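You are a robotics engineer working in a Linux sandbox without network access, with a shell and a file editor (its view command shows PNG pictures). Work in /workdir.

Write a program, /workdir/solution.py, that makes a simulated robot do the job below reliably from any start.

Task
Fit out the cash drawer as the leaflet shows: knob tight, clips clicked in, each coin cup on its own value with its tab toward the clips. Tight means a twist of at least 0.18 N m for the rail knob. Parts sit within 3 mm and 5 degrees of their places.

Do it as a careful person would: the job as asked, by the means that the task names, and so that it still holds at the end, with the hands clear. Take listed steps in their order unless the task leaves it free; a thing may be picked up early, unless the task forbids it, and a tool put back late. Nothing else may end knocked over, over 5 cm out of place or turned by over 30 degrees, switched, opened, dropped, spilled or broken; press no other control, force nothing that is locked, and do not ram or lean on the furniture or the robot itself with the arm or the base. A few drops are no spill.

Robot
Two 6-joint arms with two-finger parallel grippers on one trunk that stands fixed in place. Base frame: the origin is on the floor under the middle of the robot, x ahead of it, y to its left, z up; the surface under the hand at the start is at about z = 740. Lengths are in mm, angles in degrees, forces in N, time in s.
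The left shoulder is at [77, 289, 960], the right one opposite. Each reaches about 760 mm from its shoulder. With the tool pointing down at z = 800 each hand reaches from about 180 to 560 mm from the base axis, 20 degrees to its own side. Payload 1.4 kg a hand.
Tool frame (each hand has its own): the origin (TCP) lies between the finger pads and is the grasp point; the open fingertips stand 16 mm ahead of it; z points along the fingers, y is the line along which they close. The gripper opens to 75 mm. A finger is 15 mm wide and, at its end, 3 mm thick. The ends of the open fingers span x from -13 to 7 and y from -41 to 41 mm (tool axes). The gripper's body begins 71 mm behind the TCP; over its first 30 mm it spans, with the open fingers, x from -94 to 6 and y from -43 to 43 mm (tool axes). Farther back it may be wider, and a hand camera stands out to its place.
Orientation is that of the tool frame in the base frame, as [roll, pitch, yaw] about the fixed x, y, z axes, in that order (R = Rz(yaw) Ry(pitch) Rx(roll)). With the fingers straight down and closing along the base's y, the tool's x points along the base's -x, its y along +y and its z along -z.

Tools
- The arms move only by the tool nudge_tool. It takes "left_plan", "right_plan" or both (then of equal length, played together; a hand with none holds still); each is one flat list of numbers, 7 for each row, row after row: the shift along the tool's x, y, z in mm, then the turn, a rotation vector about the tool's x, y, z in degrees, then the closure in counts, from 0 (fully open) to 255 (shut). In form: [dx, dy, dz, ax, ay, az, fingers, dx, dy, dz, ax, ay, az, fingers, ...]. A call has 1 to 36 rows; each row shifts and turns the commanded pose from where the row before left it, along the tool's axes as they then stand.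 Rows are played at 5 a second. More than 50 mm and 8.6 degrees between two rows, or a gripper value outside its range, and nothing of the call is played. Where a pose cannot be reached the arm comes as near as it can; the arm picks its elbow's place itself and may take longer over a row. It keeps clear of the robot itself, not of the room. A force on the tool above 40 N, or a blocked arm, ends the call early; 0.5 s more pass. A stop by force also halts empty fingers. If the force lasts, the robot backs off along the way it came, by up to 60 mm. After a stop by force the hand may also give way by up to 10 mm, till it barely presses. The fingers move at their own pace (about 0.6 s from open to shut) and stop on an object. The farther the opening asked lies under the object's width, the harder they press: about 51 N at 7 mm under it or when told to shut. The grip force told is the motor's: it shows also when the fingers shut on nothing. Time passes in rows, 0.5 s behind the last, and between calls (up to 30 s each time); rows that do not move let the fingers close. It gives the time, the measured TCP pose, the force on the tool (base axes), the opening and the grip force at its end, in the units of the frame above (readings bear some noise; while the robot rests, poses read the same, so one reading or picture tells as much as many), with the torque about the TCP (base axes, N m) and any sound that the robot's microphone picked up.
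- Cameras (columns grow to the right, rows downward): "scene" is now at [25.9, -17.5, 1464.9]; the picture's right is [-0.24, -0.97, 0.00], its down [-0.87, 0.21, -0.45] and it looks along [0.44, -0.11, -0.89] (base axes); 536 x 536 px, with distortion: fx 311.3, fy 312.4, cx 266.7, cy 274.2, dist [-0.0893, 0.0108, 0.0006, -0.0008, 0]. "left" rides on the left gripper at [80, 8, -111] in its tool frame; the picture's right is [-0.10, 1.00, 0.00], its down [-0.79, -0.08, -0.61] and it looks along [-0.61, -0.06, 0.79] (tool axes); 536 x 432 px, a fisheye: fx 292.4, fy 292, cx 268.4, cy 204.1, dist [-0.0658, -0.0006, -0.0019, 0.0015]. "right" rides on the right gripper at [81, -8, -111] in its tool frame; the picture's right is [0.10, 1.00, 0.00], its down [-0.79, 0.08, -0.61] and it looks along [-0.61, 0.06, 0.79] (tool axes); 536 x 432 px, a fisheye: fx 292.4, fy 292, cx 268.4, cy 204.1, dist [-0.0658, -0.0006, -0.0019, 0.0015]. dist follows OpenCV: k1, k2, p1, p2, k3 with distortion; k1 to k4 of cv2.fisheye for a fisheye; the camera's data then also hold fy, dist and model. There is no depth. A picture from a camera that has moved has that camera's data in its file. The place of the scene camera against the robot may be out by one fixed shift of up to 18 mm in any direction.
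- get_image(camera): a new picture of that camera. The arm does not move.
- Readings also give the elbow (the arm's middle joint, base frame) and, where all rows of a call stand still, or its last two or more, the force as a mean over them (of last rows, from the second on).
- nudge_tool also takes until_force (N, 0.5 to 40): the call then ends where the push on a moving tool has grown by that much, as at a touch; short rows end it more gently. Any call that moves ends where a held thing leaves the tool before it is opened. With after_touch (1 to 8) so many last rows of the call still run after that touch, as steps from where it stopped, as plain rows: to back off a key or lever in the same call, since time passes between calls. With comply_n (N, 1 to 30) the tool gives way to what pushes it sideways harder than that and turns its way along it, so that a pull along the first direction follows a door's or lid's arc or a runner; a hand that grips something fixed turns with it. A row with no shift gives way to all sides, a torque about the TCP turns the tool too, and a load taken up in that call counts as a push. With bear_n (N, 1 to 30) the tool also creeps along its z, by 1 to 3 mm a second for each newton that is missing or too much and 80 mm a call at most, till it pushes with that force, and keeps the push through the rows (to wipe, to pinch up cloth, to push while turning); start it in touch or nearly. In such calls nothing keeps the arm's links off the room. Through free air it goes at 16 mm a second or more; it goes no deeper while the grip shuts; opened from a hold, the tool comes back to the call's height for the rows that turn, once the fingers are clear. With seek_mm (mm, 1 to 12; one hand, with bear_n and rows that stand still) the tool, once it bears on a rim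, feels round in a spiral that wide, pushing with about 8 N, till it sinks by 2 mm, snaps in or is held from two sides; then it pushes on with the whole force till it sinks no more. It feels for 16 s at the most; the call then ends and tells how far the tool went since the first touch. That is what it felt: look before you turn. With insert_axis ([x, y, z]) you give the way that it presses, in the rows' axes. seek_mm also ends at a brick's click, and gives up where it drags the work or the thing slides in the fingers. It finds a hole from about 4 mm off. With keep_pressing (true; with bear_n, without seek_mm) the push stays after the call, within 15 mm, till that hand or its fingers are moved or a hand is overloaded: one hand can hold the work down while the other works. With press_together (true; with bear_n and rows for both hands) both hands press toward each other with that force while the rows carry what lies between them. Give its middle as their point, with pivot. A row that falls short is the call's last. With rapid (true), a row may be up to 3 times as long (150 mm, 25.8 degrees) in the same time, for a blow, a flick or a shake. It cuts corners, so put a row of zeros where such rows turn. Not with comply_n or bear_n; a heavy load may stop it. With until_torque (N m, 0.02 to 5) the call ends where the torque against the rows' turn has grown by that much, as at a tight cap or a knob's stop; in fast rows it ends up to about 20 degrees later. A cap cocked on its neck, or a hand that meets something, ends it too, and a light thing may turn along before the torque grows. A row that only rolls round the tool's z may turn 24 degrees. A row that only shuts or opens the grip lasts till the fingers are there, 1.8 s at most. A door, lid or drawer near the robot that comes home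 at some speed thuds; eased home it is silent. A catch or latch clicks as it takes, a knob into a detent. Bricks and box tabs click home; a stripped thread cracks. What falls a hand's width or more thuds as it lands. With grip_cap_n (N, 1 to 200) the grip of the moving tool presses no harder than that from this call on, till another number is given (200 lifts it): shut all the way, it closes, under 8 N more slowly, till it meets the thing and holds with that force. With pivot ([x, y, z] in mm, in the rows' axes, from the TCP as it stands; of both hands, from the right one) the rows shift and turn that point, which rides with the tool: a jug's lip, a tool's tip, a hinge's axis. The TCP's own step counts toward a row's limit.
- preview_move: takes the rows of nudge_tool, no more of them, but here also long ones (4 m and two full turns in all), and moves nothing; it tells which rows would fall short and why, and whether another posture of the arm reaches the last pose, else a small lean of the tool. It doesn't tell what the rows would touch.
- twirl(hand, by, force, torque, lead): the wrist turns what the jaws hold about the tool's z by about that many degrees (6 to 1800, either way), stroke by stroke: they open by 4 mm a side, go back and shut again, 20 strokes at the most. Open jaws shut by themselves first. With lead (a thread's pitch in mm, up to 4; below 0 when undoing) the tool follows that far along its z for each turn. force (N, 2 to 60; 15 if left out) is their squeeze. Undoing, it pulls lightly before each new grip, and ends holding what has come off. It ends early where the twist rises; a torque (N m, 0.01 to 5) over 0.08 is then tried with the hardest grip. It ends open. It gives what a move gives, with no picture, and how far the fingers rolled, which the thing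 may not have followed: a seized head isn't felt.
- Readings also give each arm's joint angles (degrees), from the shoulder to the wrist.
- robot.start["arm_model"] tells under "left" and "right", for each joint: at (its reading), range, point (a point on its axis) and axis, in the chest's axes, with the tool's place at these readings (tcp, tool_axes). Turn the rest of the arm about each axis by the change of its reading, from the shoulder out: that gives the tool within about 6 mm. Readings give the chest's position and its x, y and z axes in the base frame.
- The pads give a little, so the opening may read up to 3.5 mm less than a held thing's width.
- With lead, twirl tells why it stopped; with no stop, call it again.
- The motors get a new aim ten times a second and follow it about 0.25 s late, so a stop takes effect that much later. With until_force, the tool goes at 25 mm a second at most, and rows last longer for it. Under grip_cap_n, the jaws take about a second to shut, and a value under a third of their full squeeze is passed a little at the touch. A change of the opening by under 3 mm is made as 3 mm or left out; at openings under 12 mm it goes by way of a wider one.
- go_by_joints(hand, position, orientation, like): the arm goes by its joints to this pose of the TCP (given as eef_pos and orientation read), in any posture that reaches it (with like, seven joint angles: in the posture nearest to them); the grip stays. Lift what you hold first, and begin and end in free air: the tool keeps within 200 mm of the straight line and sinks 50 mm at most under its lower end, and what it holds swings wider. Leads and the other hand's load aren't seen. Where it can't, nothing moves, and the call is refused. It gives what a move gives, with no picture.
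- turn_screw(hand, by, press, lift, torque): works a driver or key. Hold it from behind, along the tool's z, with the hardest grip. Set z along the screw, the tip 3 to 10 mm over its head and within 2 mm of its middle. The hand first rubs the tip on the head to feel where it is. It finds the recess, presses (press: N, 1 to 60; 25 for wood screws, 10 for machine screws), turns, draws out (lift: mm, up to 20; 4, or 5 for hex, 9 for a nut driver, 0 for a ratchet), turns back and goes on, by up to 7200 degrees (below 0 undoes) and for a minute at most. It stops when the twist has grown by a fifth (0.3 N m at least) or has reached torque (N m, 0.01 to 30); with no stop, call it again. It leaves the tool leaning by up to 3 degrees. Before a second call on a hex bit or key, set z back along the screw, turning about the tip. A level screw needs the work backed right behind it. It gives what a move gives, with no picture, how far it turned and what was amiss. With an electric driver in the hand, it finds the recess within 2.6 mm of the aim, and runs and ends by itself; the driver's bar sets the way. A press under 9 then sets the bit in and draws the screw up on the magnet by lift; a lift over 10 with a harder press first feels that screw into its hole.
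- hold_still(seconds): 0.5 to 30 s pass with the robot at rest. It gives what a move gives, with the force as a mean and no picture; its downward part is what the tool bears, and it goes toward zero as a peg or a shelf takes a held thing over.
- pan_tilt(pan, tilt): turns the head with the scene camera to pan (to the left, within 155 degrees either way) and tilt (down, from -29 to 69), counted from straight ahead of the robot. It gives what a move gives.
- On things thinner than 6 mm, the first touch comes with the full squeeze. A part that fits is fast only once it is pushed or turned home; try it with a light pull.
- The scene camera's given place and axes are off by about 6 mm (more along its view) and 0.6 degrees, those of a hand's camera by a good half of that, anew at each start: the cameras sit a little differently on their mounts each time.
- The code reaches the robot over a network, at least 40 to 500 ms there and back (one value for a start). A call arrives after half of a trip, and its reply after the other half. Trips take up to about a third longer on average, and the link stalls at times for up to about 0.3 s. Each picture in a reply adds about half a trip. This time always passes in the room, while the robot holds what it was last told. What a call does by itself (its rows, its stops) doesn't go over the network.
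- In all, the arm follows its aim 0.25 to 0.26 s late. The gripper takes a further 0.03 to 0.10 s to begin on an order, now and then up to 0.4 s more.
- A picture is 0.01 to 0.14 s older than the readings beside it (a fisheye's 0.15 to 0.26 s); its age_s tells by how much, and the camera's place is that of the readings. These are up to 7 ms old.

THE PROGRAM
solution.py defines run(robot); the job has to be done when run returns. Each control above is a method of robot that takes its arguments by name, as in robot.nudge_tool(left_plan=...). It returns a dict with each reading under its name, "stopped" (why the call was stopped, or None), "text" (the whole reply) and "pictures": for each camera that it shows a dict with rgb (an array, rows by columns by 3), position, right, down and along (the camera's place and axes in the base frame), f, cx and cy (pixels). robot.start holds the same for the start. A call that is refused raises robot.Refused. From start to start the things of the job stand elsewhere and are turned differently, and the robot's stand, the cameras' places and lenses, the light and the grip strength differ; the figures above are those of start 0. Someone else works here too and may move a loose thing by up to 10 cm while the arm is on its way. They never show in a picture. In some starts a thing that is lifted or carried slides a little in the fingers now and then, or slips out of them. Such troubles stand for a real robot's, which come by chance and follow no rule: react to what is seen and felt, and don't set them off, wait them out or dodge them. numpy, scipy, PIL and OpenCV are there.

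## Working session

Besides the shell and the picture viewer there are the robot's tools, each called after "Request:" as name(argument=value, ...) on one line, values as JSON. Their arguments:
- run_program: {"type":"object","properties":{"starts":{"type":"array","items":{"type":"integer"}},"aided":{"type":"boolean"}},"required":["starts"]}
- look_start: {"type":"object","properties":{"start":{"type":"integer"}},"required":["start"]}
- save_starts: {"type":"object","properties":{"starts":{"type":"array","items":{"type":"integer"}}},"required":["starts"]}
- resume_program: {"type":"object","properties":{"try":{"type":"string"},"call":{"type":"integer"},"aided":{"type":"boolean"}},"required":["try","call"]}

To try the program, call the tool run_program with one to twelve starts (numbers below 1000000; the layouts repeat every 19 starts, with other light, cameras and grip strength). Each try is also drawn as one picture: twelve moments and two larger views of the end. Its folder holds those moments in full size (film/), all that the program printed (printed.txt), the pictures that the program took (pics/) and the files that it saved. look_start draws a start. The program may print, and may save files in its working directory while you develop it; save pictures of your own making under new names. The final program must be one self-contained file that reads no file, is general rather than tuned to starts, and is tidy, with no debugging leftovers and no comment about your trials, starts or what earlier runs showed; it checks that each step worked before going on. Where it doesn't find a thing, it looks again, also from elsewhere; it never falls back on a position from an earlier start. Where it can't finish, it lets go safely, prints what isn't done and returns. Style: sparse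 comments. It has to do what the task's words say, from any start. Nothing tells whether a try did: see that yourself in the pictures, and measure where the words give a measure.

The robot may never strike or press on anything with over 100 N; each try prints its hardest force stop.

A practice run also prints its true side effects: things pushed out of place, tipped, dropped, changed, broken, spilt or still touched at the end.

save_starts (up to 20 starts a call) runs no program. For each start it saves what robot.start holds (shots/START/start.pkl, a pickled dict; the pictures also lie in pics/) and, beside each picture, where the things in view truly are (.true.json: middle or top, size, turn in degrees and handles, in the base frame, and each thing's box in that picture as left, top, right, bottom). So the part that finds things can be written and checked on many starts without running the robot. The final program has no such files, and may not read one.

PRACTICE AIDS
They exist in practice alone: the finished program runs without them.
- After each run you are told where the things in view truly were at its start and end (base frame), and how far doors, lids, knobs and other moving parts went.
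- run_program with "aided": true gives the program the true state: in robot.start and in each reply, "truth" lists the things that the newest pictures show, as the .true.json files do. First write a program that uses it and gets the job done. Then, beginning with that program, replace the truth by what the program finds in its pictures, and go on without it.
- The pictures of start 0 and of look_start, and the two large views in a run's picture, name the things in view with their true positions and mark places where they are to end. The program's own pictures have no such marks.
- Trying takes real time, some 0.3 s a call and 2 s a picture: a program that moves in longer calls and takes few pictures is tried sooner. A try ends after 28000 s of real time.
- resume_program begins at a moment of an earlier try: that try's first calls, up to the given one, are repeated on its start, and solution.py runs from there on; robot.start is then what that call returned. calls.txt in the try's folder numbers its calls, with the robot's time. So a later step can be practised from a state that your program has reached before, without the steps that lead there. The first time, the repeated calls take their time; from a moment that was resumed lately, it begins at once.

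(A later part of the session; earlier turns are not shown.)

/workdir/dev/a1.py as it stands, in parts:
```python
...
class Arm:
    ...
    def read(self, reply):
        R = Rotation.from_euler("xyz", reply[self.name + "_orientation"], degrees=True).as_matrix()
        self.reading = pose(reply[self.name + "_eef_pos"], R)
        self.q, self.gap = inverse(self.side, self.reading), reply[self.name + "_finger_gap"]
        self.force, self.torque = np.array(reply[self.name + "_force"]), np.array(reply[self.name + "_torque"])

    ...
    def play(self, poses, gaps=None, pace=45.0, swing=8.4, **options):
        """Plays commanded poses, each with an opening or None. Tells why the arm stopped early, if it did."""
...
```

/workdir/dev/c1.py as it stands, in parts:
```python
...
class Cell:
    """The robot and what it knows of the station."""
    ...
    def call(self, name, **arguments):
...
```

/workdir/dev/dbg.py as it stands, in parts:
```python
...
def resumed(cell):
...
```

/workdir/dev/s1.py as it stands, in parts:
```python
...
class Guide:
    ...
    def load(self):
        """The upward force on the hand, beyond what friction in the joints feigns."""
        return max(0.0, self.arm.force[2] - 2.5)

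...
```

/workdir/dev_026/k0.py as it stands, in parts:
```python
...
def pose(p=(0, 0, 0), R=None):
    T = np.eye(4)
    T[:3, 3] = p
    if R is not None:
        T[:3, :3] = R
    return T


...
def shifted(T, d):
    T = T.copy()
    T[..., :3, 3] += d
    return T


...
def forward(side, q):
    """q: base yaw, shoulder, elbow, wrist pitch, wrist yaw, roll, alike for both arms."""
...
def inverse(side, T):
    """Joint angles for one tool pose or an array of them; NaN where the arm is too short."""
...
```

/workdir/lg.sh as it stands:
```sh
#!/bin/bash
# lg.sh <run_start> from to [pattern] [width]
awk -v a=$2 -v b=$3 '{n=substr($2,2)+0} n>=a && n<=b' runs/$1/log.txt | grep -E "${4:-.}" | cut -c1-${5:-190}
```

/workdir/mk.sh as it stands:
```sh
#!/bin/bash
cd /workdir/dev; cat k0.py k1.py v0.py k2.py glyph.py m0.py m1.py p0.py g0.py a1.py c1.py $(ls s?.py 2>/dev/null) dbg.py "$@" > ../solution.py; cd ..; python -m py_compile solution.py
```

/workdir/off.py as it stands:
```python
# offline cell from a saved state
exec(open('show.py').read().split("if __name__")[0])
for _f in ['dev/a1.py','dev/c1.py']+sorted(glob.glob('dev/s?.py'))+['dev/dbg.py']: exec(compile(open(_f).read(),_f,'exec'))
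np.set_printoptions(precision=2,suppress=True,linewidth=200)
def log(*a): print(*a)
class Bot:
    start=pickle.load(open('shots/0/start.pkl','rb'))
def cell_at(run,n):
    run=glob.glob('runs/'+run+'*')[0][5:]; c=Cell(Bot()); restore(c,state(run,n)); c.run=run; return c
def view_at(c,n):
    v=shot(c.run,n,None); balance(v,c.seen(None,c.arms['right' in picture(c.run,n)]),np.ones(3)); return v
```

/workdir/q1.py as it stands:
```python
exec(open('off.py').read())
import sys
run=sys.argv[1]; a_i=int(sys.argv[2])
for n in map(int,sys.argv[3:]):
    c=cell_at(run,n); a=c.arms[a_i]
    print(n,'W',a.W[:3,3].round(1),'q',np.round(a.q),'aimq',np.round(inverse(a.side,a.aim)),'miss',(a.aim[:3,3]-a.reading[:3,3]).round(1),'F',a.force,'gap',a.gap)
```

```bash
cd /workdir; cat > miss.py <<'E'
exec(open('off.py').read())
rows=[]
for d in sorted(glob.glob('runs/02[569]_*')):
    if '029_start29' in d: continue
    last={}
    for n in range(len(glob.glob(d+'/state/*.pkl'))):
        try: s=pickle.load(open(f'{d}/state/{n}.pkl','rb'))
        except Exception: continue
        for v,p,h in s['arms']:
            key=v['aim'].tobytes()
            if last.get(v['side'])==key: continue
            last[v['side']]=key
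            q=inverse(v['side'],v['aim']); m=v['aim'][:3,3]-v['reading'][:3,3]
            if np.isnan(q).any() or not m.any(): continue
            rows.append((d[5:],n,v['side'],q,v['q'],m,v['force'],v['torque']))
pickle.dump(rows,open('miss.pkl','wb'))
Q=np.array([r[3] for r in rows]); M=np.array([np.linalg.norm(r[5]) for r in rows]); F=np.array([r[6][2] for r in rows])
for lo,hi in ((13,24),(24,27),(27,30),(30,33),(33,36),(36,40),(40,50),(50,70),(70,180)):
    k=(Q[:,2]>=lo)&(Q[:,2]<hi)&(F<5)
    if k.any(): print(lo,hi,k.sum(),np.percentile(M[k],(50,90,99,100)).round(1))
for r in rows:
    if np.linalg.norm(r[5])>11 and r[6][2]<6: print(r[0],r[1],r[2],r[3].round(),(r[4]-r[3]).round(1),r[5].round(),r[6],r[7])
E
python miss.py | cut -c1-200 | head -70
```

```text
13 24 2 [3.9 4.7 4.9 4.9]
24 27 12 [2.5 6.6 7.8 7.9]
27 30 20 [3.5 6.1 6.5 6.5]
30 33 29 [2.3 5.8 8.6 9.2]
33 36 120 [2.1 3.5 5.1 6.6]
36 40 156 [ 2.4  4.7 12.7 19.4]
40 50 845 [ 3.1  6.   9.2 24.4]
50 70 1717 [ 3.   5.7  9.7 22.7]
70 180 3275 [ 2.7  5.4  9.4 31. ]
025_start3 115 1 [-31.  58.  54.  60.   2.  38.] [-0.2 -0.5  0.4  2.9 -0.5  0.8] [13. -3. -3.] [ 4.5 -3.2  4.5] [0.09 0.31 0.01]
026_start0 602 1 [-55.  62.  45.  65.  -6. -32.] [-0.7 -1.7  3.1 -0.6 -1.4  0.6] [13. -1. -0.] [-3.5  1.8 -0.6] [-0.02  0.02 -0.1 ]
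026_start0 610 1 [-54.  63.  43.  66.  -5. -33.] [-0.7 -1.8  3.9 -0.7 -2.1  0.6] [16. -1.  2.] [-4.5  2.8 -1.1] [ 0.02  0.03 -0.06]
026_start0 618 1 [-54.  65.  39.  68.  -5. -33.] [-0.8 -1.7  3.1  0.7 -2.3  0.7] [19. -2. -0.] [-8.3  6.3 -0.3] [-0.01  0.1  -0.09]
026_start1 118 1 [-13.  -2. 158.  -5.   7.   9.] [ 0.6 -4.7 -1.7  6.3 -0.8 -0.6] [  0.  -1. -17.] [0.  0.2 1.9] [ 0.05  0.06 -0.01]
026_start1 119 1 [-12. -16. 151.  16.   7.   8.] [ 0.1 -2.4 -2.5  4.6 -0.1 -0.1] [ -1.  -0. -16.] [-0.3 -0.1 -3.4] [-0.02 -0.07  0.01]
026_start1 125 1 [-14.  -2. 163. -17.   9.   8.] [ 0.8 -9.5 -3.5 12.9 -1.6 -0.7] [ -1.   1. -31.] [0.1 1.1 1.8] [ 0.02  0.05 -0.04]
026_start1 126 1 [-13. -20. 153.  11.   8.   7.] [ 0.9 -3.7 -5.7  9.3 -1.  -0.4] [ -1.  -1. -31.] [ 0.  -0.6 -3.4] [-0.01 -0.07 -0.03]
026_start1 132 1 [-14.  -5. 161.  -4.   8.   9.] [ 1.3 -5.1 -2.4  7.7 -1.7 -1. ] [ -1.  -1. -18.] [-0.6  1.5  3.5] [ 0.    0.05 -0.04]
026_start1 133 1 [-13. -19. 152.  18.   6.   8.] [ 1.1 -2.4 -3.3  5.7 -1.  -0.8] [ -1.  -2. -19.] [-0.4 -0.6 -3.2] [-0.05 -0.1   0.05]
026_start14 121 1 [-26.  56.  59.  62.   4.  28.] [-0.1 -0.4 -0.1  3.4 -0.9 -0.5] [13. -3. -6.] [ 7.4 -4.6  5.7] [-0.01  0.46 -0.03]
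026_start14 122 1 [-26.  56.  58.  62.   4.  29.] [-0.1 -0.5  0.2  3.4 -1.  -0.2] [14. -3. -5.] [-1.8 -1.8  4.3] [ 0.07  0.27 -0.02]
026_start2 441 -1 [47. 69. 37. 72. -0. 42.] [ 0.3 -0.4  0.7  2.3  1.8 -0.7] [14.  3. -1.] [-8.1 -2.5 -0.5] [-0.05 -0.11  0.01]
026_start6 39 -1 [ 74.  61.  55.  64.  -2. 106.] [-0.1 -2.1 -0.8  3.1  0.8 -0.1] [  2.   3. -20.] [-0.1  1.1  3.2] [-0.11  0.09 -0.09]
026_start6 40 -1 [ 74.  58.  48.  75.  -1. 106.] [ 0.  -1.1 -1.1  2.4  0.3  0.1] [  2.   3. -14.] [ 1.5  3.6 -1.3] [ 0.01 -0.01  0.01]
026_start7 142 1 [-31.  54.  62.  43.  10.  30.] [-0.2 -0.8  0.4  2.7 -1.1  0.2] [12. -2. -3.] [ 0.3 -1.8  5.9] [0.06 0.28 0.02]
026_start7 217 1 [-32.  57.  62.  16.   1.   3.] [-0.1 -1.6  1.5 -1.9 -0.5 -0.3] [ -1.   3. -11.] [ 4.4 -2.5  4.9] [ 0.06  0.08 -0.06]
026_start8 58 -1 [ 19.  36.  92.  35.  -5. -17.] [ 0.2 -0.2  1.   1.9  0.8  0.4] [14.  1.  4.] [ 4.4  1.  -2. ] [-0.03  0.1   0.02]
029_start26 44 -1 [ 27.  35. 101.  15. -14. -21.] [-0.  -0.   0.   2.6  0.5  0. ] [10.  3.  4.] [-8.8 -4.1  0.3] [ 0.07 -0.03  0.  ]
029_start27 334 -1 [21. 65. 36. 74. 22. 85.] [   4.4  -16.2   30.7  -32.9  -30.6 -101.8] [10. -3. -5.] [ 0.9 -0.3  1.2] [0.02 0.04 0.  ]
029_start27 336 -1 [ 26.  47.  62.  48.  -8. -17.] [  1.8  23.2 -42.5  35.7 -14.6 -69.4] [-15. -12.  12.] [-2.7 -2.7 -1.7] [ 0.32 -0.62  0.03]
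029_start27 338 -1 [ 17.  63.  43.  55.  -1. -19.] [-0.1 -1.8  2.5  4.1 -0.9 -0.1] [22. 10. -2.] [1.5 1.3 3. ] [-0.05  0.02 -0.08]
029_start36 192 -1 [ 32.  52.  60.  68.  -7. -62.] [ 1.3  1.2 -3.   0.7  0.8 -1.1] [ -1. -16.  -3.] [8.1 6.4 0.3] [ 0.12 -0.01  0.02]
029_start36 195 -1 [ 32.  52.  60.  68.  -7. -62.] [ 1.3  1.  -2.7  0.8  0.7 -1.2] [  0. -15.  -4.] [ 8.6  6.1 -0.5] [0.04 0.08 0.05]
029_start36 196 -1 [36. 51. 62. 69.  7. 85.] [ 1.1  1.2 -2.9  2.1  0.8 -1.3] [  5. -11.  -3.] [2.5 1.7 0. ] [ 0.01  0.13 -0.06]
```

```bash
cd /workdir; ./lg.sh 029_start27 328 342 . 220; python q1.py 029_start27 1 331 332 333 334 335 336 337 338 339; sed -n '331,340p' runs/029_start27/calls.txt
```

```text
592 #329 stroke 14 19 h 0.8 most 0.00 0.09 23.2
601 #332 STOP right stopped in row 14 (right hand): the torque grew by the amount asked; the commanded pose is now the measured one
602 #333 stroke 15 13 h 0.8 most 0.51 0.59 23.0
603 #335 look right [111.3   0.3  85.1] fix [ 0.1  0.4 -0.4 -0.  -0.1  0. ] sup 0.80 201 True
603 #335 knob <0.97 sup0.90 n102 col0.91 bl0.18 sh1.00 [114.1   0.1  54. ] r[-0.1  0.1  0. ]>
606 #336 ===== fit_knob
606 #336 PLAN clip <right c3.47 tilt16 tip[-0.8 -0.3  7.8] y[-0.6 -0.2 -0.8] gap48> -> <right c0.66 tilt26 tip[-0.8 -0.3  7.8] y[-0.6 -0.2 -0.8] gap48> ROUGH STOP[-91.7 259.8  10. ] r[-64.7  77.1 -76.2]
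614 #338 TROUBLE clip the arm fell short
614 #338 PLAN clip <right c4.02 tilt28 tip[-46.7   3.2  -8.2] y[ 0.6  0.2 -0.8] gap22> -> <right c1.21 tilt38 tip[-46.7   3.2  -8.2] y[ 0.6  0.2 -0.8] gap22> ROUGH STOP[-73.7 223.8  10. ] r[-64.7  77.1 -76.2]
624 #341 look right [182.5  -8.5  55.4] fix [ 0.2  1.   0.3 -0.  -0.   0.1] sup 0.64 183 True
624 #341 track clip <0.74 sup0.62 n230 col0.85 bl0.11 sh1.00 [153.7 -32.9   8. ] r[ -41.3  110.4 -114.2]>
624 #341 detect clip <0.74 sup0.62 n230 col0.85 bl0.11 sh1.00 [153.7 -32.9   8. ] r[ -41.3  110.4 -114.2]> <0.40 sup0.30 n88 col0.86 bl0.11 sh0.58 [156.2 -29.5  -6.8] r[56.2 99.  89.8]>
624 #341 take 2.867910881331505 2.124939045341231 2
627 #342 approach 13 [-0.9 -1.6 -3.  -0.3  0.3 -0.3] [-2.7 -1.7  0.8]
331 W [115.6  -5.7  85.5] q [21. 64. 36. 74. 22. 85.] aimq [21. 65. 36. 74. 22. 85.] miss [-0.3  2.  -2.9] F [-10.6  -3.   -0.2] gap 24.6
332 W [111.   -0.6  85.7] q [ 25.  48.  68.  40.  -7. -13.] aimq [ 25.  48.  68.  40.  -7. -13.] miss [0. 0. 0.] F [3.8 2.3 2.2] gap 23.0
333 W [110.2   0.2  84.8] q [ 26.  49.  67.  41.  -8. -17.] aimq [ 26.  49.  66.  42. -10. -21.] miss [ 0.1 -0.1 -2.6] F [-7.  -5.9  2.9] gap 23.0
334 W [110.4   0.2  85.4] q [ 26.  48.  67.  41.  -8. -17.] aimq [21. 65. 36. 74. 22. 85.] miss [ 9.6 -3.  -5. ] F [ 0.9 -0.3  1.2] gap 40.0
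335 W [111.2  -0.   85.4] q [ 26.  48.  67.  41.  -8. -17.] aimq [21. 65. 36. 74. 22. 85.] miss [ 9.7 -2.8 -4.9] F [ 0.9 -0.3  1.2] gap 40.0
336 W [129.2   8.5 109.3] q [ 27.  70.  19.  83. -23. -86.] aimq [ 26.  47.  62.  48.  -8. -17.] miss [-15.3 -11.8  11.9] F [-2.7 -2.7 -1.7] gap 40.0
337 W [130.4   9.6 108.9] q [ 27.  70.  21.  83. -23. -89.] aimq [ 27.  70.  21.  83. -23. -89.] miss [0. 0. 0.] F [ 4.6  1.8 -2.9] gap 40.0
338 W [132.7 -57.3  69.1] q [ 16.  62.  45.  60.  -2. -19.] aimq [ 17.  63.  43.  55.  -1. -19.] miss [21.9 10.4 -2.3] F [1.5 1.3 3. ] gap 47.8
339 W [155.9 -24.4  47.2] q [18. 63. 48. 50. 16. 51.] aimq [18. 63. 48. 50. 16. 51.] miss [0. 0. 0.] F [ 6.7  2.8 -0.5] gap 22.1
331 596.1 s nudge_tool
332 600.9 s nudge_tool
333 601.8 s nudge_tool
334 603.3 s nudge_tool
335 603.7 s get_image
336 606.4 s nudge_tool
337 611.2 s nudge_tool
338 613.6 s nudge_tool
339 622.8 s nudge_tool
340 624.1 s nudge_tool
```

```bash
cd /workdir; cat > dev/e12.py <<'E'


def run(robot):
    print(robot.start["stopped"], "|", [l for l in robot.start["text"].split("\n") if not l.startswith(("chest", "head", "right_", "left_"))])
E
./mk.sh e12.py; echo "029_start27 334" > resume.txt
```

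```text
(no output)
```

Request:
resume_program(try="029_start27", call=334, aided=true)

```text
start 27: the program ran to its end; ended at 603 s after 0 calls; force stops 0; side effects: none; picture: runs/031_start27/film.png
truly, at the start (base frame, mm): note divider middle [340.0, 125.0, 774.0], turned -90.0 degrees; note divider middle [340.0, 165.0, 774.0], turned -90.0 degrees; note divider middle [340.0, 205.0, 774.0], turned -90.0 degrees; clip rail middle [425.0, 310.0, 767.0], turned 0.0 degrees; coin cup middle [435.0, -532.0, 777.0], turned 22.0 degrees; coin cup middle [385.0, -325.0, 780.0], turned -90.0 degrees; coin cup middle [545.0, -430.0, 780.0], turned -90.0 degrees; coin cup middle [306.0, -304.0, 780.0], turned -52.0 degrees; coin cup middle [385.0, -430.0, 780.0], turned -90.0 degrees; coin cup middle [475.0, -327.0, 780.0], turned -135.0 degrees; coin cup middle [300.0, -483.0, 780.0], turned 126.0 degrees; coin cup middle [604.0, -506.0, 777.0], turned -7.0 degrees; rail knob middle [434.0, 218.0, 767.0], turned 82.0 degrees; note clip middle [525.0, 254.0, 787.0], turned -90.0 degrees; note clip middle [524.0, 210.0, 787.0], turned -90.0 degrees; note clip middle [459.0, 115.0, 764.0], turned -50.0 degrees
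truly, at the end (base frame, mm): note divider middle [466.0, -165.0, 778.0], turned -90.0 degrees; note divider middle [466.0, -15.0, 778.0], turned -90.0 degrees; note divider middle [466.0, -91.0, 778.0], turned -90.0 degrees; clip rail middle [540.0, -90.0, 803.0], turned -90.0 degrees; coin cup middle [436.0, -535.0, 776.0], turned 21.0 degrees; coin cup middle [385.0, -325.0, 780.0], turned -90.0 degrees; coin cup middle [545.0, -430.0, 780.0], turned -90.0 degrees; coin cup middle [306.0, -304.0, 780.0], turned -52.0 degrees; coin cup middle [385.0, -430.0, 780.0], turned -90.0 degrees; coin cup middle [475.0, -327.0, 780.0], turned -135.0 degrees; coin cup middle [300.0, -483.0, 780.0], turned 126.0 degrees; coin cup middle [607.0, -507.0, 776.0], turned -4.0 degrees; rail knob middle [540.0, -90.0, 821.0], turned 28.0 degrees; note clip middle [525.0, 254.0, 787.0], turned -90.0 degrees; note clip middle [525.0, 210.0, 787.0], turned -90.0 degrees; note clip middle [459.0, 115.0, 764.0], turned -50.0 degrees
None | ['time_s: 603.3', "right hand out of reach, approached as far as the arm can: row 1 (row 1: the arm can't take that pose from this posture; short by 0.0 mm and 3.0 degrees)", "right joints allow a turn about the tool's z of: [100.0, -140.0]"]
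```

```bash
cd /workdir; ls runs/030_start29/film; python - <<'E'
from PIL import Image
import glob
fs=sorted(glob.glob('runs/030_start29/film/*'))
print(Image.open(fs[0]).size)
ims=[Image.open(f) for f in (fs[7],fs[-1])]
w,h=ims[0].size
o=Image.new('RGB',(2*w,h)); [o.paste(i.resize((w,h)),(k*w,0)) for k,i in enumerate(ims)]; o.save('v/a.png')
E
```

```text
00_0s.png
01_19s.png
02_33s.png
03_70s.png
04_100s.png
05_115s.png
06_137s.png
07_152s.png
08_183s.png
09_218s.png
10_242s.png
11_279s.png
(640, 400)
```

View /workdir/v/a.png

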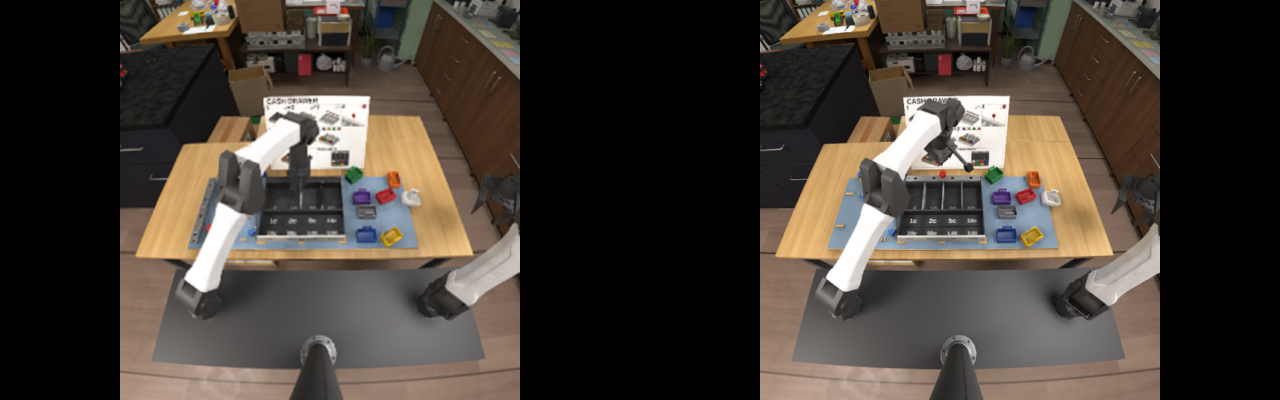

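```bash
cd /workdir; cat > dev/e12.py <<'E'


def run(robot):
    cell = Cell(robot)
    resumed(cell)
    arm = cell.arms[0]
    def go(q):
        q = np.array(q, float)
        first = inverse(1, arm.aim)
        n = int(np.abs(q - first).max() / 5) + 1
        arm.play([forward(1, first + (q - first) * (i + 1) / n) for i in range(n)] + [forward(1, q)] * 2)
        print(q, "err", np.round(arm.q - q, 1), arm.force, arm.torque * 10, [l[:150] for l in cell.reply["text"].split("\n") if "reach" in l or "allow" in l or "heard" in l])
    go([-28, 40, 50, 61, 0, 0])
    for yaw, roll in ((0, 0), (23, 0), (23, 77), (23, -77), (-23, -77), (-23, 77), (40, 77), (40, 0)):
        for p in (60, 72, 78, 86):
            go([0, 30, 60, p, yaw, roll])
    go([-28, 40, 50, 61, 0, 0])
    for q in ([-31, 50, 29, 77, 23, 77], [-31, 56, 29, 77, 23, 77], [-31, 60, 29, 77, 23, 77], [-31, 63, 29, 77, 23, 77], [-31, 60, 35, 77, 23, 77]):
        go(q)
E
./mk.sh e12.py; echo "029_start29 160" > resume.txt
```

```text
(no output)
```

Request:
resume_program(try="029_start29", call=160, aided=true)

```text
start 29: the program ran to its end; ended at 357 s after 39 calls; force stops 0; side effects: none; picture: runs/032_start29/film.png
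truly, at the start (base frame, mm): note divider middle [340.0, 275.0, 774.0], turned -90.0 degrees; note divider middle [340.0, 315.0, 774.0], turned -90.0 degrees; note divider middle [340.0, 355.0, 774.0], turned -90.0 degrees; clip rail middle [425.0, 460.0, 767.0], turned 0.0 degrees; coin cup middle [461.0, -381.0, 778.0], turned -95.0 degrees; coin cup middle [402.0, -189.0, 780.0], turned 89.0 degrees; coin cup middle [473.0, -274.0, 780.0], turned 111.0 degrees; coin cup middle [305.0, -175.0, 780.0], turned -90.0 degrees; coin cup middle [558.0, -324.0, 780.0], turned 1.0 degrees; coin cup middle [580.0, -155.0, 780.0], turned -52.0 degrees; coin cup middle [298.0, -266.0, 780.0], turned 119.0 degrees; coin cup middle [465.0, -175.0, 780.0], turned -90.0 degrees; rail knob middle [335.0, 405.0, 767.0], turned -90.0 degrees; note clip middle [525.0, 404.0, 787.0], turned -90.0 degrees; note clip middle [564.0, 239.0, 760.0], turned -74.0 degrees; note clip middle [479.0, 294.0, 764.0], turned 135.0 degrees
truly, at the end (base frame, mm): note divider middle [465.0, -15.0, 778.0], turned -90.0 degrees; note divider middle [465.0, 60.0, 778.0], turned -90.0 degrees; note divider middle [465.0, 134.0, 778.0], turned -90.0 degrees; clip rail middle [539.0, 60.0, 803.0], turned -90.0 degrees; coin cup middle [461.0, -382.0, 777.0], turned -94.0 degrees; coin cup middle [402.0, -189.0, 780.0], turned 89.0 degrees; coin cup middle [473.0, -274.0, 780.0], turned 111.0 degrees; coin cup middle [305.0, -175.0, 780.0], turned -90.0 degrees; coin cup middle [558.0, -324.0, 780.0], turned 1.0 degrees; coin cup middle [580.0, -155.0, 780.0], turned -52.0 degrees; coin cup middle [298.0, -266.0, 780.0], turned 119.0 degrees; coin cup middle [465.0, -175.0, 780.0], turned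 -90.0 degrees; rail knob middle [539.0, 60.0, 827.0], turned -138.0 degrees; note clip middle [525.0, 404.0, 787.0], turned -90.0 degrees; note clip middle [564.0, 239.0, 760.0], turned -74.0 degrees; note clip middle [479.0, 294.0, 764.0], turned 135.0 degrees
e tool's z of: [50.0, -40.0]"]
[  0.  30.  60.  86. -23.  77.] err [ 0.1  0.1 -0.  -3.8 -0.  -0.3] [ 4.1  0.2 -0.2] [ 0.2 -5.4 -0.5] ["left joints allow a turn about the tool's z of: [10.0, -40.0]"]
[ 0. 30. 60. 60. 40. 77.] err [-0.1  0.1 -0.7  0.8 -0.4  0.2] [-6.6  0.4 -2.6] [-0.3 -0.2 -0.1] ["left joints allow a turn about the tool's z of: [200.0, -40.0]"]
[ 0. 30. 60. 72. 40. 77.] err [-0.2  0.3 -0.9  0.4 -0.1  0.1] [-6.4  0.9 -2.9] [-0.5 -0.2  0. ] ["left joints allow a turn about the tool's z of: [200.0, -40.0]"]
[ 0. 30. 60. 78. 40. 77.] err [-0.1  0.3 -0.6  0.5 -0.1  0. ] [2.1 0.  1.7] [0.1 0.1 0.1] ["left joints allow a turn about the tool's z of: [200.0, -40.0]"]
[ 0. 30. 60. 86. 40. 77.] err [-0.1 -0.2  0.6 -4.  -0.1  0.1] [6.1 0.2 0.1] [ 0.3 -5.3  0.2] ["left joints allow a turn about the tool's z of: [20.0, -40.0]"]
[ 0. 30. 60. 60. 40.  0.] err [-0.1 -0.1  0.2  0.3  0.1  0.5] [ 1.3 -0.1  0.9] [-0.6  0.1  0. ] ["left joints allow a turn about the tool's z of: [120.0, -120.0]"]
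[ 0. 30. 60. 72. 40.  0.] err [-0.  -0.   0.1 -0.   0.   0.2] [-1.9 -0.4 -1.6] [ 0.1 -0.1  0. ] ["left joints allow a turn about the tool's z of: [120.0, -120.0]"]
[ 0. 30. 60. 78. 40.  0.] err [-0.   0.  -0.2  0.   0.   0.2] [1.1 0.5 1.8] [ 0.1  0.2 -0.2] ["left joints allow a turn about the tool's z of: [120.0, -120.0]"]
[ 0. 30. 60. 86. 40.  0.] err [-0.   0.2 -0.6 -4.   0.   0.1] [-7.6  2.2 -5.2] [-0.2 -6.8  0.3] ["left joints allow a turn about the tool's z of: [120.0, -120.0]"]
[-28.  40.  50.  61.   0.   0.] err [-0.   0.3 -0.2  0.2  0.4  0.5] [ 4.1 -2.   1.9] [ 0.4 -0.3  0.2] ["left joints allow a turn about the tool's z of: [120.0, -120.0]"]
[-31.  50.  29.  77.  23.  77.] err [-0.1 -0.  -0.4 -2.  -0.2 -0.2] [-6.4  5.9 -5.2] [-2.  -3.2 -0.6] ["left joints allow a turn about the tool's z of: [0.0, -40.0]"]
[-31.  56.  29.  77.  23.  77.] err [ 0.   0.4 -1.5 -3.2 -0.2 -0.1] [-7.4  4.9 -3.2] [-3.  -4.9 -0.3] ["left joints allow a turn about the tool's z of: [0.0, -40.0]"]
[-31.  60.  29.  77.  23.  77.] err [-0.1 -0.1 -0.6 -3.9 -0.2 -0.1] [-9.3  6.3 -4. ] [-3.6 -5.6 -0.1] ["left joints allow a turn about the tool's z of: [0.0, -40.0]"]
[-31.  63.  29.  77.  23.  77.] err [-0.1 -0.3  0.6 -3.2 -0.2 -0.1] [-5.3  3.8 -3.2] [-2.6 -3.8  0.2] ["left joints allow a turn about the tool's z of: [0.0, -40.0]"]
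[-31.  60.  35.  77.  23.  77.] err [-0.2  0.3 -0.5 -0.9 -0.1  0. ] [ 7.5 -4.6  1. ] [-1.4 -1.9 -0.1] ["left joints allow a turn about the tool's z of: [10.0, -40.0]"]
```

```bash
cd /workdir; cat runs/032_start29/printed.txt | sed 's/left joints allow a turn about the tool.s z of//' | cut -c1-170
```

```text
[-28.  40.  50.  61.   0.   0.] err [-0.1  1.  -1.3  1.1  0.2 -0.3] [ 8.  -4.9  2.4] [ 0.7  0.5 -0.3] [": [120.0, -120.0]"]
[ 0. 30. 60. 60.  0.  0.] err [-0.   0.  -0.1  0.4  0.2 -0.5] [7.2 0.5 2.1] [ 0.2  0.4 -0.5] [": [120.0, -120.0]"]
[ 0. 30. 60. 72.  0.  0.] err [-0.2  0.1  0.1 -0.3  0.1 -0.2] [7.2 1.2 2.2] [ 0.4 -0.2  0. ] [": [120.0, -120.0]"]
[ 0. 30. 60. 78.  0.  0.] err [-0.1 -0.   0.2 -0.4  0.2 -0. ] [4.3 1.  2.1] [-0.1  0.2  0.3] [": [120.0, -120.0]"]
[ 0. 30. 60. 86.  0.  0.] err [-0.1 -0.   0.  -3.9  0.2 -0.1] [5.2 0.2 0.3] [ 0.1 -6.   0. ] [": [120.0, -120.0]"]
[ 0. 30. 60. 60. 23.  0.] err [-0.1 -0.  -0.1  0.4 -0.2 -0. ] [7.2 0.1 2.3] [-0.4  0.7  0.1] [": [120.0, -120.0]"]
[ 0. 30. 60. 72. 23.  0.] err [-0.1  0.1 -0.7  0.5  0.   0. ] [-6.3  1.2 -2.8] [-0.3 -0.3  0.2] [": [120.0, -120.0]"]
[ 0. 30. 60. 78. 23.  0.] err [-0.1  0.1 -0.6  0.2 -0.  -0. ] [-0.2 -0.2 -0.6] [ 0.2 -0.3  0.1] [": [120.0, -120.0]"]
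[ 0. 30. 60. 86. 23.  0.] err [-0.1  0.2 -0.5 -4.  -0.  -0. ] [ 4.5  0.  -0.2] [ 0.  -6.4 -0.1] [": [120.0, -120.0]"]
[ 0. 30. 60. 60. 23. 77.] err [-0.1  0.2 -0.1  0.2  0.  -0.1] [4.7 0.3 2.3] [-0.1  0.7 -0.2] [": [200.0, -40.0]"]
[ 0. 30. 60. 72. 23. 77.] err [-0.1 -0.   0.4 -0.3  0.  -0.1] [ 4.9 -0.6  2.3] [0.2 0.  0.1] [": [200.0, -40.0]"]
[ 0. 30. 60. 78. 23. 77.] err [-0.2 -0.1  0.6 -0.3 -0.   0.1] [ 6.8 -0.9  1.5] [ 0.2  0.2 -0.1] [": [200.0, -40.0]"]
[ 0. 30. 60. 86. 23. 77.] err [-0.1  0.2 -0.7 -3.9  0.   0.2] [-0.5  1.3 -1.3] [ 0.1 -6.6 -0.2] [": [20.0, -40.0]"]
[  0.  30.  60.  60.  23. -77.] err [-0.   0.1  0.1  0.2  0.1  0.3] [-0.6 -0.4 -1.8] [0.2 0.  0.2] [": [40.0, -200.0]"]
[  0.  30.  60.  72.  23. -77.] err [-0.1  0.2 -0.1  0.   0.1  0.2] [ 4.9 -0.8  3.1] [ 0.3 -0.5  0.2] [": [40.0, -200.0]"]
[  0.  30.  60.  78.  23. -77.] err [-0.1  0.3 -0.4 -0.1  0.1  0.2] [ 2.5 -0.4  0.5] [ 0.5  0.1 -0.3] [": [40.0, -50.0]"]
[  0.  30.  60.  86.  23. -77.] err [-0.   0.1  0.1 -4.   0.1  0.1] [-0.3  0.3 -3.8] [ 0.1 -5.9  0. ] [": [40.0, -10.0]"]
[  0.  30.  60.  60. -23. -77.] err [ 0.1 -0.   0.2  0.2  0.2 -0.1] [5.1 0.1 2.2] [0.3 0.2 0.1] [": [40.0, -200.0]"]
[  0.  30.  60.  72. -23. -77.] err [-0.1 -0.1  0.1 -0.1  0.2 -0.2] [-5.   0.1 -2.9] [-0.2 -0.3 -0.2] [": [40.0, -200.0]"]
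[  0.  30.  60.  78. -23. -77.] err [-0.1 -0.1  0.1 -0.2  0.2  0.1] [-5.8  0.1 -2.8] [ 0.3 -0.3  0.4] [": [40.0, -200.0]"]
[  0.  30.  60.  86. -23. -77.] err [-0.2  0.1 -0.6 -3.9  0.2  0. ] [-5.7 -1.4 -4.8] [ 0.1 -6.6  0.4] [": [40.0, -20.0]"]
[  0.  30.  60.  60. -23.  77.] err [-0.   0.3 -0.6  0.5 -0.  -0.1] [6.2 1.2 3. ] [ 0.1  0.8 -0.3] [": [200.0, -40.0]"]
[  0.  30.  60.  72. -23.  77.] err [-0.1  0.1 -0.4  0.2  0.  -0.1] [-4.4  0.  -2.2] [-0.2 -0.4 -0.4] [": [200.0, -40.0]"]
[  0.  30.  60.  78. -23.  77.] err [ 0.  -0.  -0.1  0.  -0.  -0.2] [-4.2  0.9 -2.6] [-0.2 -0.4  0.2] [": [50.0, -40.0]"]
[  0.  30.  60.  86. -23.  77.] err [ 0.1  0.1 -0.  -3.8 -0.  -0.3] [ 4.1  0.2 -0.2] [ 0.2 -5.4 -0.5] [": [10.0, -40.0]"]
[ 0. 30. 60. 60. 40. 77.] err [-0.1  0.1 -0.7  0.8 -0.4  0.2] [-6.6  0.4 -2.6] [-0.3 -0.2 -0.1] [": [200.0, -40.0]"]
[ 0. 30. 60. 72. 40. 77.] err [-0.2  0.3 -0.9  0.4 -0.1  0.1] [-6.4  0.9 -2.9] [-0.5 -0.2  0. ] [": [200.0, -40.0]"]
[ 0. 30. 60. 78. 40. 77.] err [-0.1  0.3 -0.6  0.5 -0.1  0. ] [2.1 0.  1.7] [0.1 0.1 0.1] [": [200.0, -40.0]"]
[ 0. 30. 60. 86. 40. 77.] err [-0.1 -0.2  0.6 -4.  -0.1  0.1] [6.1 0.2 0.1] [ 0.3 -5.3  0.2] [": [20.0, -40.0]"]
[ 0. 30. 60. 60. 40.  0.] err [-0.1 -0.1  0.2  0.3  0.1  0.5] [ 1.3 -0.1  0.9] [-0.6  0.1  0. ] [": [120.0, -120.0]"]
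[ 0. 30. 60. 72. 40.  0.] err [-0.  -0.   0.1 -0.   0.   0.2] [-1.9 -0.4 -1.6] [ 0.1 -0.1  0. ] [": [120.0, -120.0]"]
[ 0. 30. 60. 78. 40.  0.] err [-0.   0.  -0.2  0.   0.   0.2] [1.1 0.5 1.8] [ 0.1  0.2 -0.2] [": [120.0, -120.0]"]
[ 0. 30. 60. 86. 40.  0.] err [-0.   0.2 -0.6 -4.   0.   0.1] [-7.6  2.2 -5.2] [-0.2 -6.8  0.3] [": [120.0, -120.0]"]
[-28.  40.  50.  61.   0.   0.] err [-0.   0.3 -0.2  0.2  0.4  0.5] [ 4.1 -2.   1.9] [ 0.4 -0.3  0.2] [": [120.0, -120.0]"]
[-31.  50.  29.  77.  23.  77.] err [-0.1 -0.  -0.4 -2.  -0.2 -0.2] [-6.4  5.9 -5.2] [-2.  -3.2 -0.6] [": [0.0, -40.0]"]
[-31.  56.  29.  77.  23.  77.] err [ 0.   0.4 -1.5 -3.2 -0.2 -0.1] [-7.4  4.9 -3.2] [-3.  -4.9 -0.3] [": [0.0, -40.0]"]
[-31.  60.  29.  77.  23.  77.] err [-0.1 -0.1 -0.6 -3.9 -0.2 -0.1] [-9.3  6.3 -4. ] [-3.6 -5.6 -0.1] [": [0.0, -40.0]"]
[-31.  63.  29.  77.  23.  77.] err [-0.1 -0.3  0.6 -3.2 -0.2 -0.1] [-5.3  3.8 -3.2] [-2.6 -3.8  0.2] [": [0.0, -40.0]"]
[-31.  60.  35.  77.  23.  77.] err [-0.2  0.3 -0.5 -0.9 -0.1  0. ] [ 7.5 -4.6  1. ] [-1.4 -1.9 -0.1] [": [10.0, -40.0]"]
```

```bash
cd /workdir; python - <<'E'
import pickle,numpy as np
np.set_printoptions(precision=1,suppress=True,linewidth=200)
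rows=pickle.load(open('miss.pkl','rb'))
for lo,hi in ((13,30),(30,36),(36,42),(42,50),(50,70),(70,180)):
    out=[]
    for a,b in ((66,70),(70,74),(74,77),(77,80),(80,83),(83,90)):
        e=[r[4][3]-r[3][3] for r in rows if lo<=r[3][2]<hi and a<=r[3][3]<b and r[6][2]<5 and np.linalg.norm(r[5])<30]
        out.append('%3d %5.1f %5.1f'%(len(e),np.min(e),np.median(e)) if e else ' '*15)
    print('%3d'%lo,' | '.join(out))
for r in rows:
    if r[3][3]>70 and r[4][3]-r[3][3]<-1.5 and r[6][2]<5: print(r[0],r[1],r[2],r[3].round(),(r[4]-r[3]).round(1),r[7]*10)
E
```

```text
 13  14  -1.6  -0.5 |                 |   1  -0.7  -0.7 |                 |   4  -0.8   0.1 |   2  -2.1  -0.6
 30  14  -1.5  -0.4 |  12  -1.8  -1.2 |  23  -2.8  -1.1 |  25  -1.4  -0.2 |   4  -1.6  -1.1 |   2  -2.4  -0.6
 36  15  -1.2  -0.2 |  50 -32.9  -0.3 |  18  -1.3   0.0 |  19  -1.2  -0.2 |   2  -0.5  -0.2 |   1   0.5   0.5
 42 101  -2.0  -0.4 |  45  -1.5  -0.1 |  30  -2.4   0.1 |  10  -1.6  -0.2 |   5  -0.6  -0.2 |   1   0.0   0.0
 50 199  -0.9   0.2 | 104  -1.7  -0.1 |  26  -1.5  -0.1 |  15  -1.1  -0.2 |                 |   1   0.1   0.1
 70 355  -1.4  -0.1 |  19  -0.9  -0.0 |  11  -0.8   0.1 |   4  -0.1   0.5 |   1   0.1   0.1 |   3  -0.5  -0.3
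025_start3 728 -1 [ 6. 61. 41. 74. -0. 55.] [-0.2 -0.9  3.  -1.8  0.2 -0.1] [ 0.5  0.1 -0.6]
025_start3 769 -1 [57. 57. 45. 74.  1. 32.] [ 0.1 -1.9  4.4 -2.4  0.5 -0.1] [0.1 0.5 0. ]
026_start0 620 1 [-56.  57.  42.  72.  -5. -31.] [-0.5 -0.9  2.4 -1.5 -0.4 -0.1] [-0.1  0.8 -0.3]
026_start14 437 -1 [ 44.  66.  28.  85.  -1. -42.] [-0.4 -1.8  3.9 -2.1 -0.2  0.5] [ 0.1 -0.4  0.4]
026_start2 443 -1 [49. 67. 30. 84. -3. 41.] [ 0.1 -1.6  3.5 -2.4  0.5  0.2] [0.2 0.7 0.6]
026_start2 445 -1 [49. 66. 33. 82. -2. 41.] [ 0.  -1.1  2.5 -1.6  0.2  0.3] [0.  0.5 0. ]
026_start8 174 -1 [ 25.  66.  32.  77. -15. -78.] [ 0.2 -1.5  2.6 -1.8 -0.7  0.5] [-2.3  1.8  0.5]
026_start8 181 -1 [ 25.  65.  33.  76. -15. -77.] [ 0.3 -1.7  3.2 -2.5 -1.   0.6] [-1.2  0.3  0.9]
026_start8 184 -1 [ 25.  65.  33.  76. -15. -77.] [ 0.3 -1.7  3.5 -2.8 -0.8  0.7] [-3.3  4.7  1.1]
026_start8 187 -1 [ 25.  65.  34.  76. -15. -77.] [ 0.3 -1.1  1.8 -1.5 -1.4  0.7] [-2.6  2.6  1.1]
026_start8 191 -1 [ 25.  66.  34.  76. -15. -78.] [ 0.5 -1.7  3.1 -2.3 -1.4  0.4] [-3.4  2.2  0.7]
026_start8 192 -1 [24. 65. 36. 73. 14. 74.] [ 0.5 -1.5  2.5 -1.6 -0.8 -0.7] [-0.2 -0.4 -0.2]
026_start8 194 -1 [ 25.  65.  34.  76. -15. -78.] [ 0.3 -1.3  2.3 -1.8 -1.   0.4] [ 0.8 -2.8  0.8]
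026_start8 195 -1 [24. 65. 36. 73. 14. 74.] [ 0.6 -1.6  2.9 -1.7 -0.9 -0.8] [-0.4  0.  -0.2]
026_start8 197 -1 [ 25.  65.  34.  76. -15. -78.] [ 0.5 -1.3  2.5 -2.  -1.5  0.7] [-3.7  2.3  0.6]
026_start8 198 -1 [24. 65. 36. 72. 14. 74.] [ 0.5 -1.6  2.9 -1.8 -0.7 -0.5] [-0.2 -0.3 -0.5]
026_start8 204 -1 [ 25.  65.  34.  76. -15. -78.] [ 0.4 -1.4  3.  -2.4 -1.3  0.4] [-0.1  0.4  0.9]
026_start8 207 -1 [ 25.  65.  34.  75. -15. -78.] [ 0.6 -1.6  3.  -2.2 -1.8 -0.2] [-4.   4.6 -0.3]
026_start8 208 -1 [24. 64. 36. 72. 14. 74.] [ 0.7 -1.4  2.6 -1.5 -1.  -0.7] [ 0.  -0.5 -0.3]
026_start8 212 -1 [24. 64. 36. 72. 14. 74.] [  0.5  -7.5  15.2 -18.6 -13.8 -67.7] [0.  0.1 0. ]
029_start27 334 -1 [21. 65. 36. 74. 22. 85.] [   4.4  -16.2   30.7  -32.9  -30.6 -101.8] [0.2 0.4 0. ]
029_start27 515 -1 [54. 58. 51. 75. -4. 38.] [ 0.1 -2.   2.7 -1.5  0.3  0.7] [ 0.3  0.4 -0.2]
029_start27 516 -1 [54. 59. 52. 74. -4. 38.] [ 0.  -2.2  3.  -1.7  0.1  1. ] [ 0.1  0.2 -0.3]
029_start27 522 -1 [54. 59. 50. 75. -4. 39.] [ 0.  -1.3  2.4 -1.5 -0.1  0.3] [ 0.  -0.2 -0.1]
029_start27 601 -1 [54. 57. 50. 77. -3. 38.] [ 0.1 -2.4  3.  -1.6 -0.3  1.3] [-0.3  0.2  0.2]
029_start27 608 -1 [55. 55. 53. 75. -4. 38.] [ 0.1 -1.7  2.7 -1.5 -0.   0.4] [ 0.9  0.  -0.4]
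029_start30 61 1 [-35.  60.  42.  71.   3.  37.] [ 0.1 -1.1  2.6 -1.5 -0.2 -0.4] [0.1 0.4 0.1]
```

```bash
cd /workdir; cat > dev/e12.py <<'E'


def run(robot):
    cell = Cell(robot)
    resumed(cell)
    cell.reply = robot.start
    arm = cell.arms[0]
    def tell(tag):
        print(tag, "q", np.round(arm.q, 1), "aimq", np.round(inverse(1, arm.aim), 1), "miss", arm.aim[:3, 3] - arm.reading[:3, 3], cell.reply["stopped"],
              [l[:250] for l in cell.reply["text"].split("\n") if not l.startswith(("chest", "head", "right_", "left_", "left joints"))])
    def anchor():
        r = cell.reply
        try:
            cell.call("go_by_joints", hand="left", position=r["left_eef_pos"], orientation=r["left_orientation"], like=r["left_joint angles"])
        except Trouble as t:
            print("refused", t)
        arm.aim = pose(r["left_eef_pos"], Rotation.from_euler("xyz", r["left_orientation"], degrees=True).as_matrix())
        tell("anchor")
    tell("start")
    anchor()
    arm.play([forward(1, np.array([-31, 45, 50, 62, 0, 0.0]))] * 2); tell("a")
    far = shifted(arm.aim, (120, -70, 60))
    arm.play([far]); tell("far")
    arm.aim = arm.reading
    arm.play([arm.aim] * 2); tell("still")
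    arm.play([forward(1, np.array([-31, 45, 50, 62, 0, 0.0]))] * 2); tell("back")
    anchor()
    arm.play([forward(1, np.array([-31, 45, 50, 62, 0, 0.0]))] * 2); tell("a")
    arm.play([far]); tell("far")
    anchor()
    arm.play([forward(1, np.array([-31, 45, 50, 62, 0, 0.0]))] * 2); tell("back")
E
./mk.sh e12.py; echo "029_start29 166" > resume.txt
```

```text
(no output)
```

Request:
resume_program(try="029_start29", call=166, aided=true)

```text
start 29: the program ran to its end; ended at 295 s after 10 calls; force stops 3, the hardest at 40 N; side effects: none; picture: runs/033_start29/film.png
truly, at the start (base frame, mm): note divider middle [340.0, 275.0, 774.0], turned -90.0 degrees; note divider middle [340.0, 315.0, 774.0], turned -90.0 degrees; note divider middle [340.0, 355.0, 774.0], turned -90.0 degrees; clip rail middle [425.0, 460.0, 767.0], turned 0.0 degrees; coin cup middle [461.0, -381.0, 778.0], turned -95.0 degrees; coin cup middle [402.0, -189.0, 780.0], turned 89.0 degrees; coin cup middle [473.0, -274.0, 780.0], turned 111.0 degrees; coin cup middle [305.0, -175.0, 780.0], turned -90.0 degrees; coin cup middle [558.0, -324.0, 780.0], turned 1.0 degrees; coin cup middle [580.0, -155.0, 780.0], turned -52.0 degrees; coin cup middle [298.0, -266.0, 780.0], turned 119.0 degrees; coin cup middle [465.0, -175.0, 780.0], turned -90.0 degrees; rail knob middle [335.0, 405.0, 767.0], turned -90.0 degrees; note clip middle [525.0, 404.0, 787.0], turned -90.0 degrees; note clip middle [564.0, 239.0, 760.0], turned -74.0 degrees; note clip middle [479.0, 294.0, 764.0], turned 135.0 degrees
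truly, at the end (base frame, mm): note divider middle [465.0, -15.0, 778.0], turned -90.0 degrees; note divider middle [465.0, 60.0, 778.0], turned -90.0 degrees; note divider middle [465.0, 134.0, 778.0], turned -90.0 degrees; clip rail middle [539.0, 60.0, 803.0], turned -90.0 degrees; coin cup middle [461.0, -382.0, 777.0], turned -94.0 degrees; coin cup middle [402.0, -189.0, 780.0], turned 89.0 degrees; coin cup middle [473.0, -274.0, 780.0], turned 111.0 degrees; coin cup middle [305.0, -175.0, 780.0], turned -90.0 degrees; coin cup middle [558.0, -324.0, 780.0], turned 1.0 degrees; coin cup middle [580.0, -155.0, 780.0], turned -52.0 degrees; coin cup middle [298.0, -266.0, 780.0], turned 119.0 degrees; coin cup middle [465.0, -175.0, 780.0], turned -90.0 degrees; rail knob middle [539.0, 60.0, 827.0], turned -138.0 degrees; note clip middle [564.0, 239.0, 760.0], turned -74.0 degrees; note clip middle [479.0, 294.0, 764.0], turned 135.0 degrees; note clip middle [365.0, 246.0, 764.0], turned 176.0 degrees
0. ] aimq [-30.8   nan   nan   nan  -0.1  -0.2] miss [ 96.8 -58.   44.8] None ['time_s: 286.2', "left hand out of reach, approached as far as the arm can: row 1 (row 1: the arm can't take that pose from this posture; short by 13.0 mm and 0.0 degrees)"]
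still q [-30.8  59.5  19.9  71.   -0.   -0.1] aimq [-30.8  59.2  20.3  76.2   0.    0. ] miss [-19.   11.4  -5.7] None ['time_s: 287.2']
back q [-30.8  58.1  23.4  67.2   0.1  -0.1] aimq [-30.8  58.1  23.4  67.2   0.1  -0.1] miss [0. 0. 0.] stopped in row 1 (left hand): the force on the tool passed its limit at 40 N (the readings are from after the stop); the commanded pose is now the measured one ['time_s: 287.9', 'stops so far: 1, the hardest at 40 N', 'stopped in row 1 (left hand): the force on the tool passed its limit at 40 N (the readings are from after the stop); the commanded pose is now the measured one']
anchor q [-30.9  60.3  28.7  70.2  -0.   -0. ] aimq [-30.8  58.1  23.4  67.2   0.1  -0.1] miss [ 23.9 -13.6  51.8] stopped (left hand): the force on the tool passed its limit at 40 N (the readings are from after the stop); the commanded pose is now the measured one ['time_s: 289.1', 'stops so far: 2, the hardest at 40 N', 'stopped (left hand): the force on the tool passed its limit at 40 N (the readings are from after the stop); the commanded pose is now the measured one']
a q [-31.2  48.6  51.6  66.9  -0.1   0.1] aimq [-31.  45.  50.  62.   0.   0.] miss [ 25.6 -13.4  40.4] None ['time_s: 290.3', 'stops so far: 2, the hardest at 40 N']
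far q [-31.2  65.   30.6  69.1   0.    0.1] aimq [-31.2  65.   30.6  69.1   0.    0.1] miss [0. 0. 0.] stopped in row 2 (left hand): the force on the tool passed its limit at 40 N (the readings are from after the stop); the commanded pose is now the measured one ['time_s: 293.2', "left hand out of reach, approached as far as the arm can: row 1 (row 1: the arm can't take that pose from this posture; short by 10.0 mm and 0.0 degrees)", 'stops so far: 3, the hardest at 40 N', 'stopped in row 2 (left hand): the force on the tool passed its limit at 40 N (the readings are from after the stop); the commanded pose is now the measured one']
anchor q [-31.2  65.1  30.6  69.1   0.    0. ] aimq [-31.2  65.   30.6  69.1   0.    0.1] miss [0.2 0.2 1.3] None ['time_s: 294.0', 'stops so far: 3, the hardest at 40 N']
back q [-31.   45.6  49.7  63.2   0.1   0.1] aimq [-31.  45.  50.  62.   0.   0.] miss [ 3.4 -2.4  4.5] None ['time_s: 295.2', 'stops so far: 3, the hardest at 40 N']
```

```bash
cd /workdir; head -5 runs/033_start29/printed.txt | cut -c1-330; cat runs/033_start29/calls.txt | tail -11; python - <<'E'
import pickle
s=pickle.load(open('shots/0/start.pkl','rb'))
print(s['arm_model']['left'])
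E
```

```text
start q [-31.3  61.4  32.6  75.3  22.7  77.5] aimq [-31.3  63.1  28.5  77.4  22.8  77.3] miss [ 2.7 -1.3  3.5] None ['time_s: 281.6']
anchor q [-31.3  61.5  32.5  74.8  22.7  77.6] aimq [-31.3  61.4  32.6  75.3  22.7  77.5] miss [-2.3  1.   0.2] None ['time_s: 282.5']
a q [-30.9  45.4  49.5  62.1   0.    0.1] aimq [-31.  45.  50.  62.   0.   0.] miss [-1.5 -0.2  0.7] None ['time_s: 285.3']
far q [-30.8  59.2  20.3  76.2   0.    0. ] aimq [-30.8   nan   nan   nan  -0.1  -0.2] miss [ 96.8 -58.   44.8] None ['time_s: 286.2', "left hand out of reach, approached as far as the arm can: row 1 (row 1: the arm can't take that pose from this posture; short by 13.0 mm and 0.0 degrees)"]
still q [-30.8  59.5  19.9  71.   -0.   -0.1] aimq [-30.8  59.2  20.3  76.2   0.    0. ] miss [-19.   11.4  -5.7] None ['time_s: 287.2']
166 281.6 s nudge_tool
167 282.5 s go_by_joints
168 285.3 s nudge_tool
169 286.2 s nudge_tool
170 287.2 s nudge_tool
171 287.9 s nudge_tool
172 289.1 s go_by_joints
173 290.3 s nudge_tool
174 293.2 s nudge_tool
175 294.0 s go_by_joints
176 295.2 s nudge_tool
{'at': [33.05, 19.38, 0.0, 81.38, 78.97, 90.25, 32.86], 'range': [[-148.0, 173.0], [-88.0, 118.0], [0.0, 0.0], [2.0, 175.0], [-88.0, 88.0], [2.0, 178.0], [-118.0, 118.0]], 'point': [[60.0, 300.0, -40.9], [76.8, 289.1, 0.0], [76.8, 289.1, 0.0], [150.2, 241.3, 249.0], [361.3, 103.9, 262.2], [394.7, 82.2, 188.4], [361.9, 103.8, 152.9]], 'axis': [[0.0, 0.0, -1.0], [0.5453, 0.8382, 0.0], [0.0, 0.0, 0.0], [0.5453, 0.8382, 0.0], [0.5453, 0.8382, 0.0], [0.8382, -0.5453, 0.0047], [-0.0063, -0.0012, 1.0]], 'slides': [False, False, False, False, False, False, False], 'tcp': [318.7, 104.1, 21.7], 'tool_axes': [[-1.0, 0.0033, -0.0063], [0.0033, 1.0, 0.0012], [0.0063, 0.0012, -1.0]]}
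```

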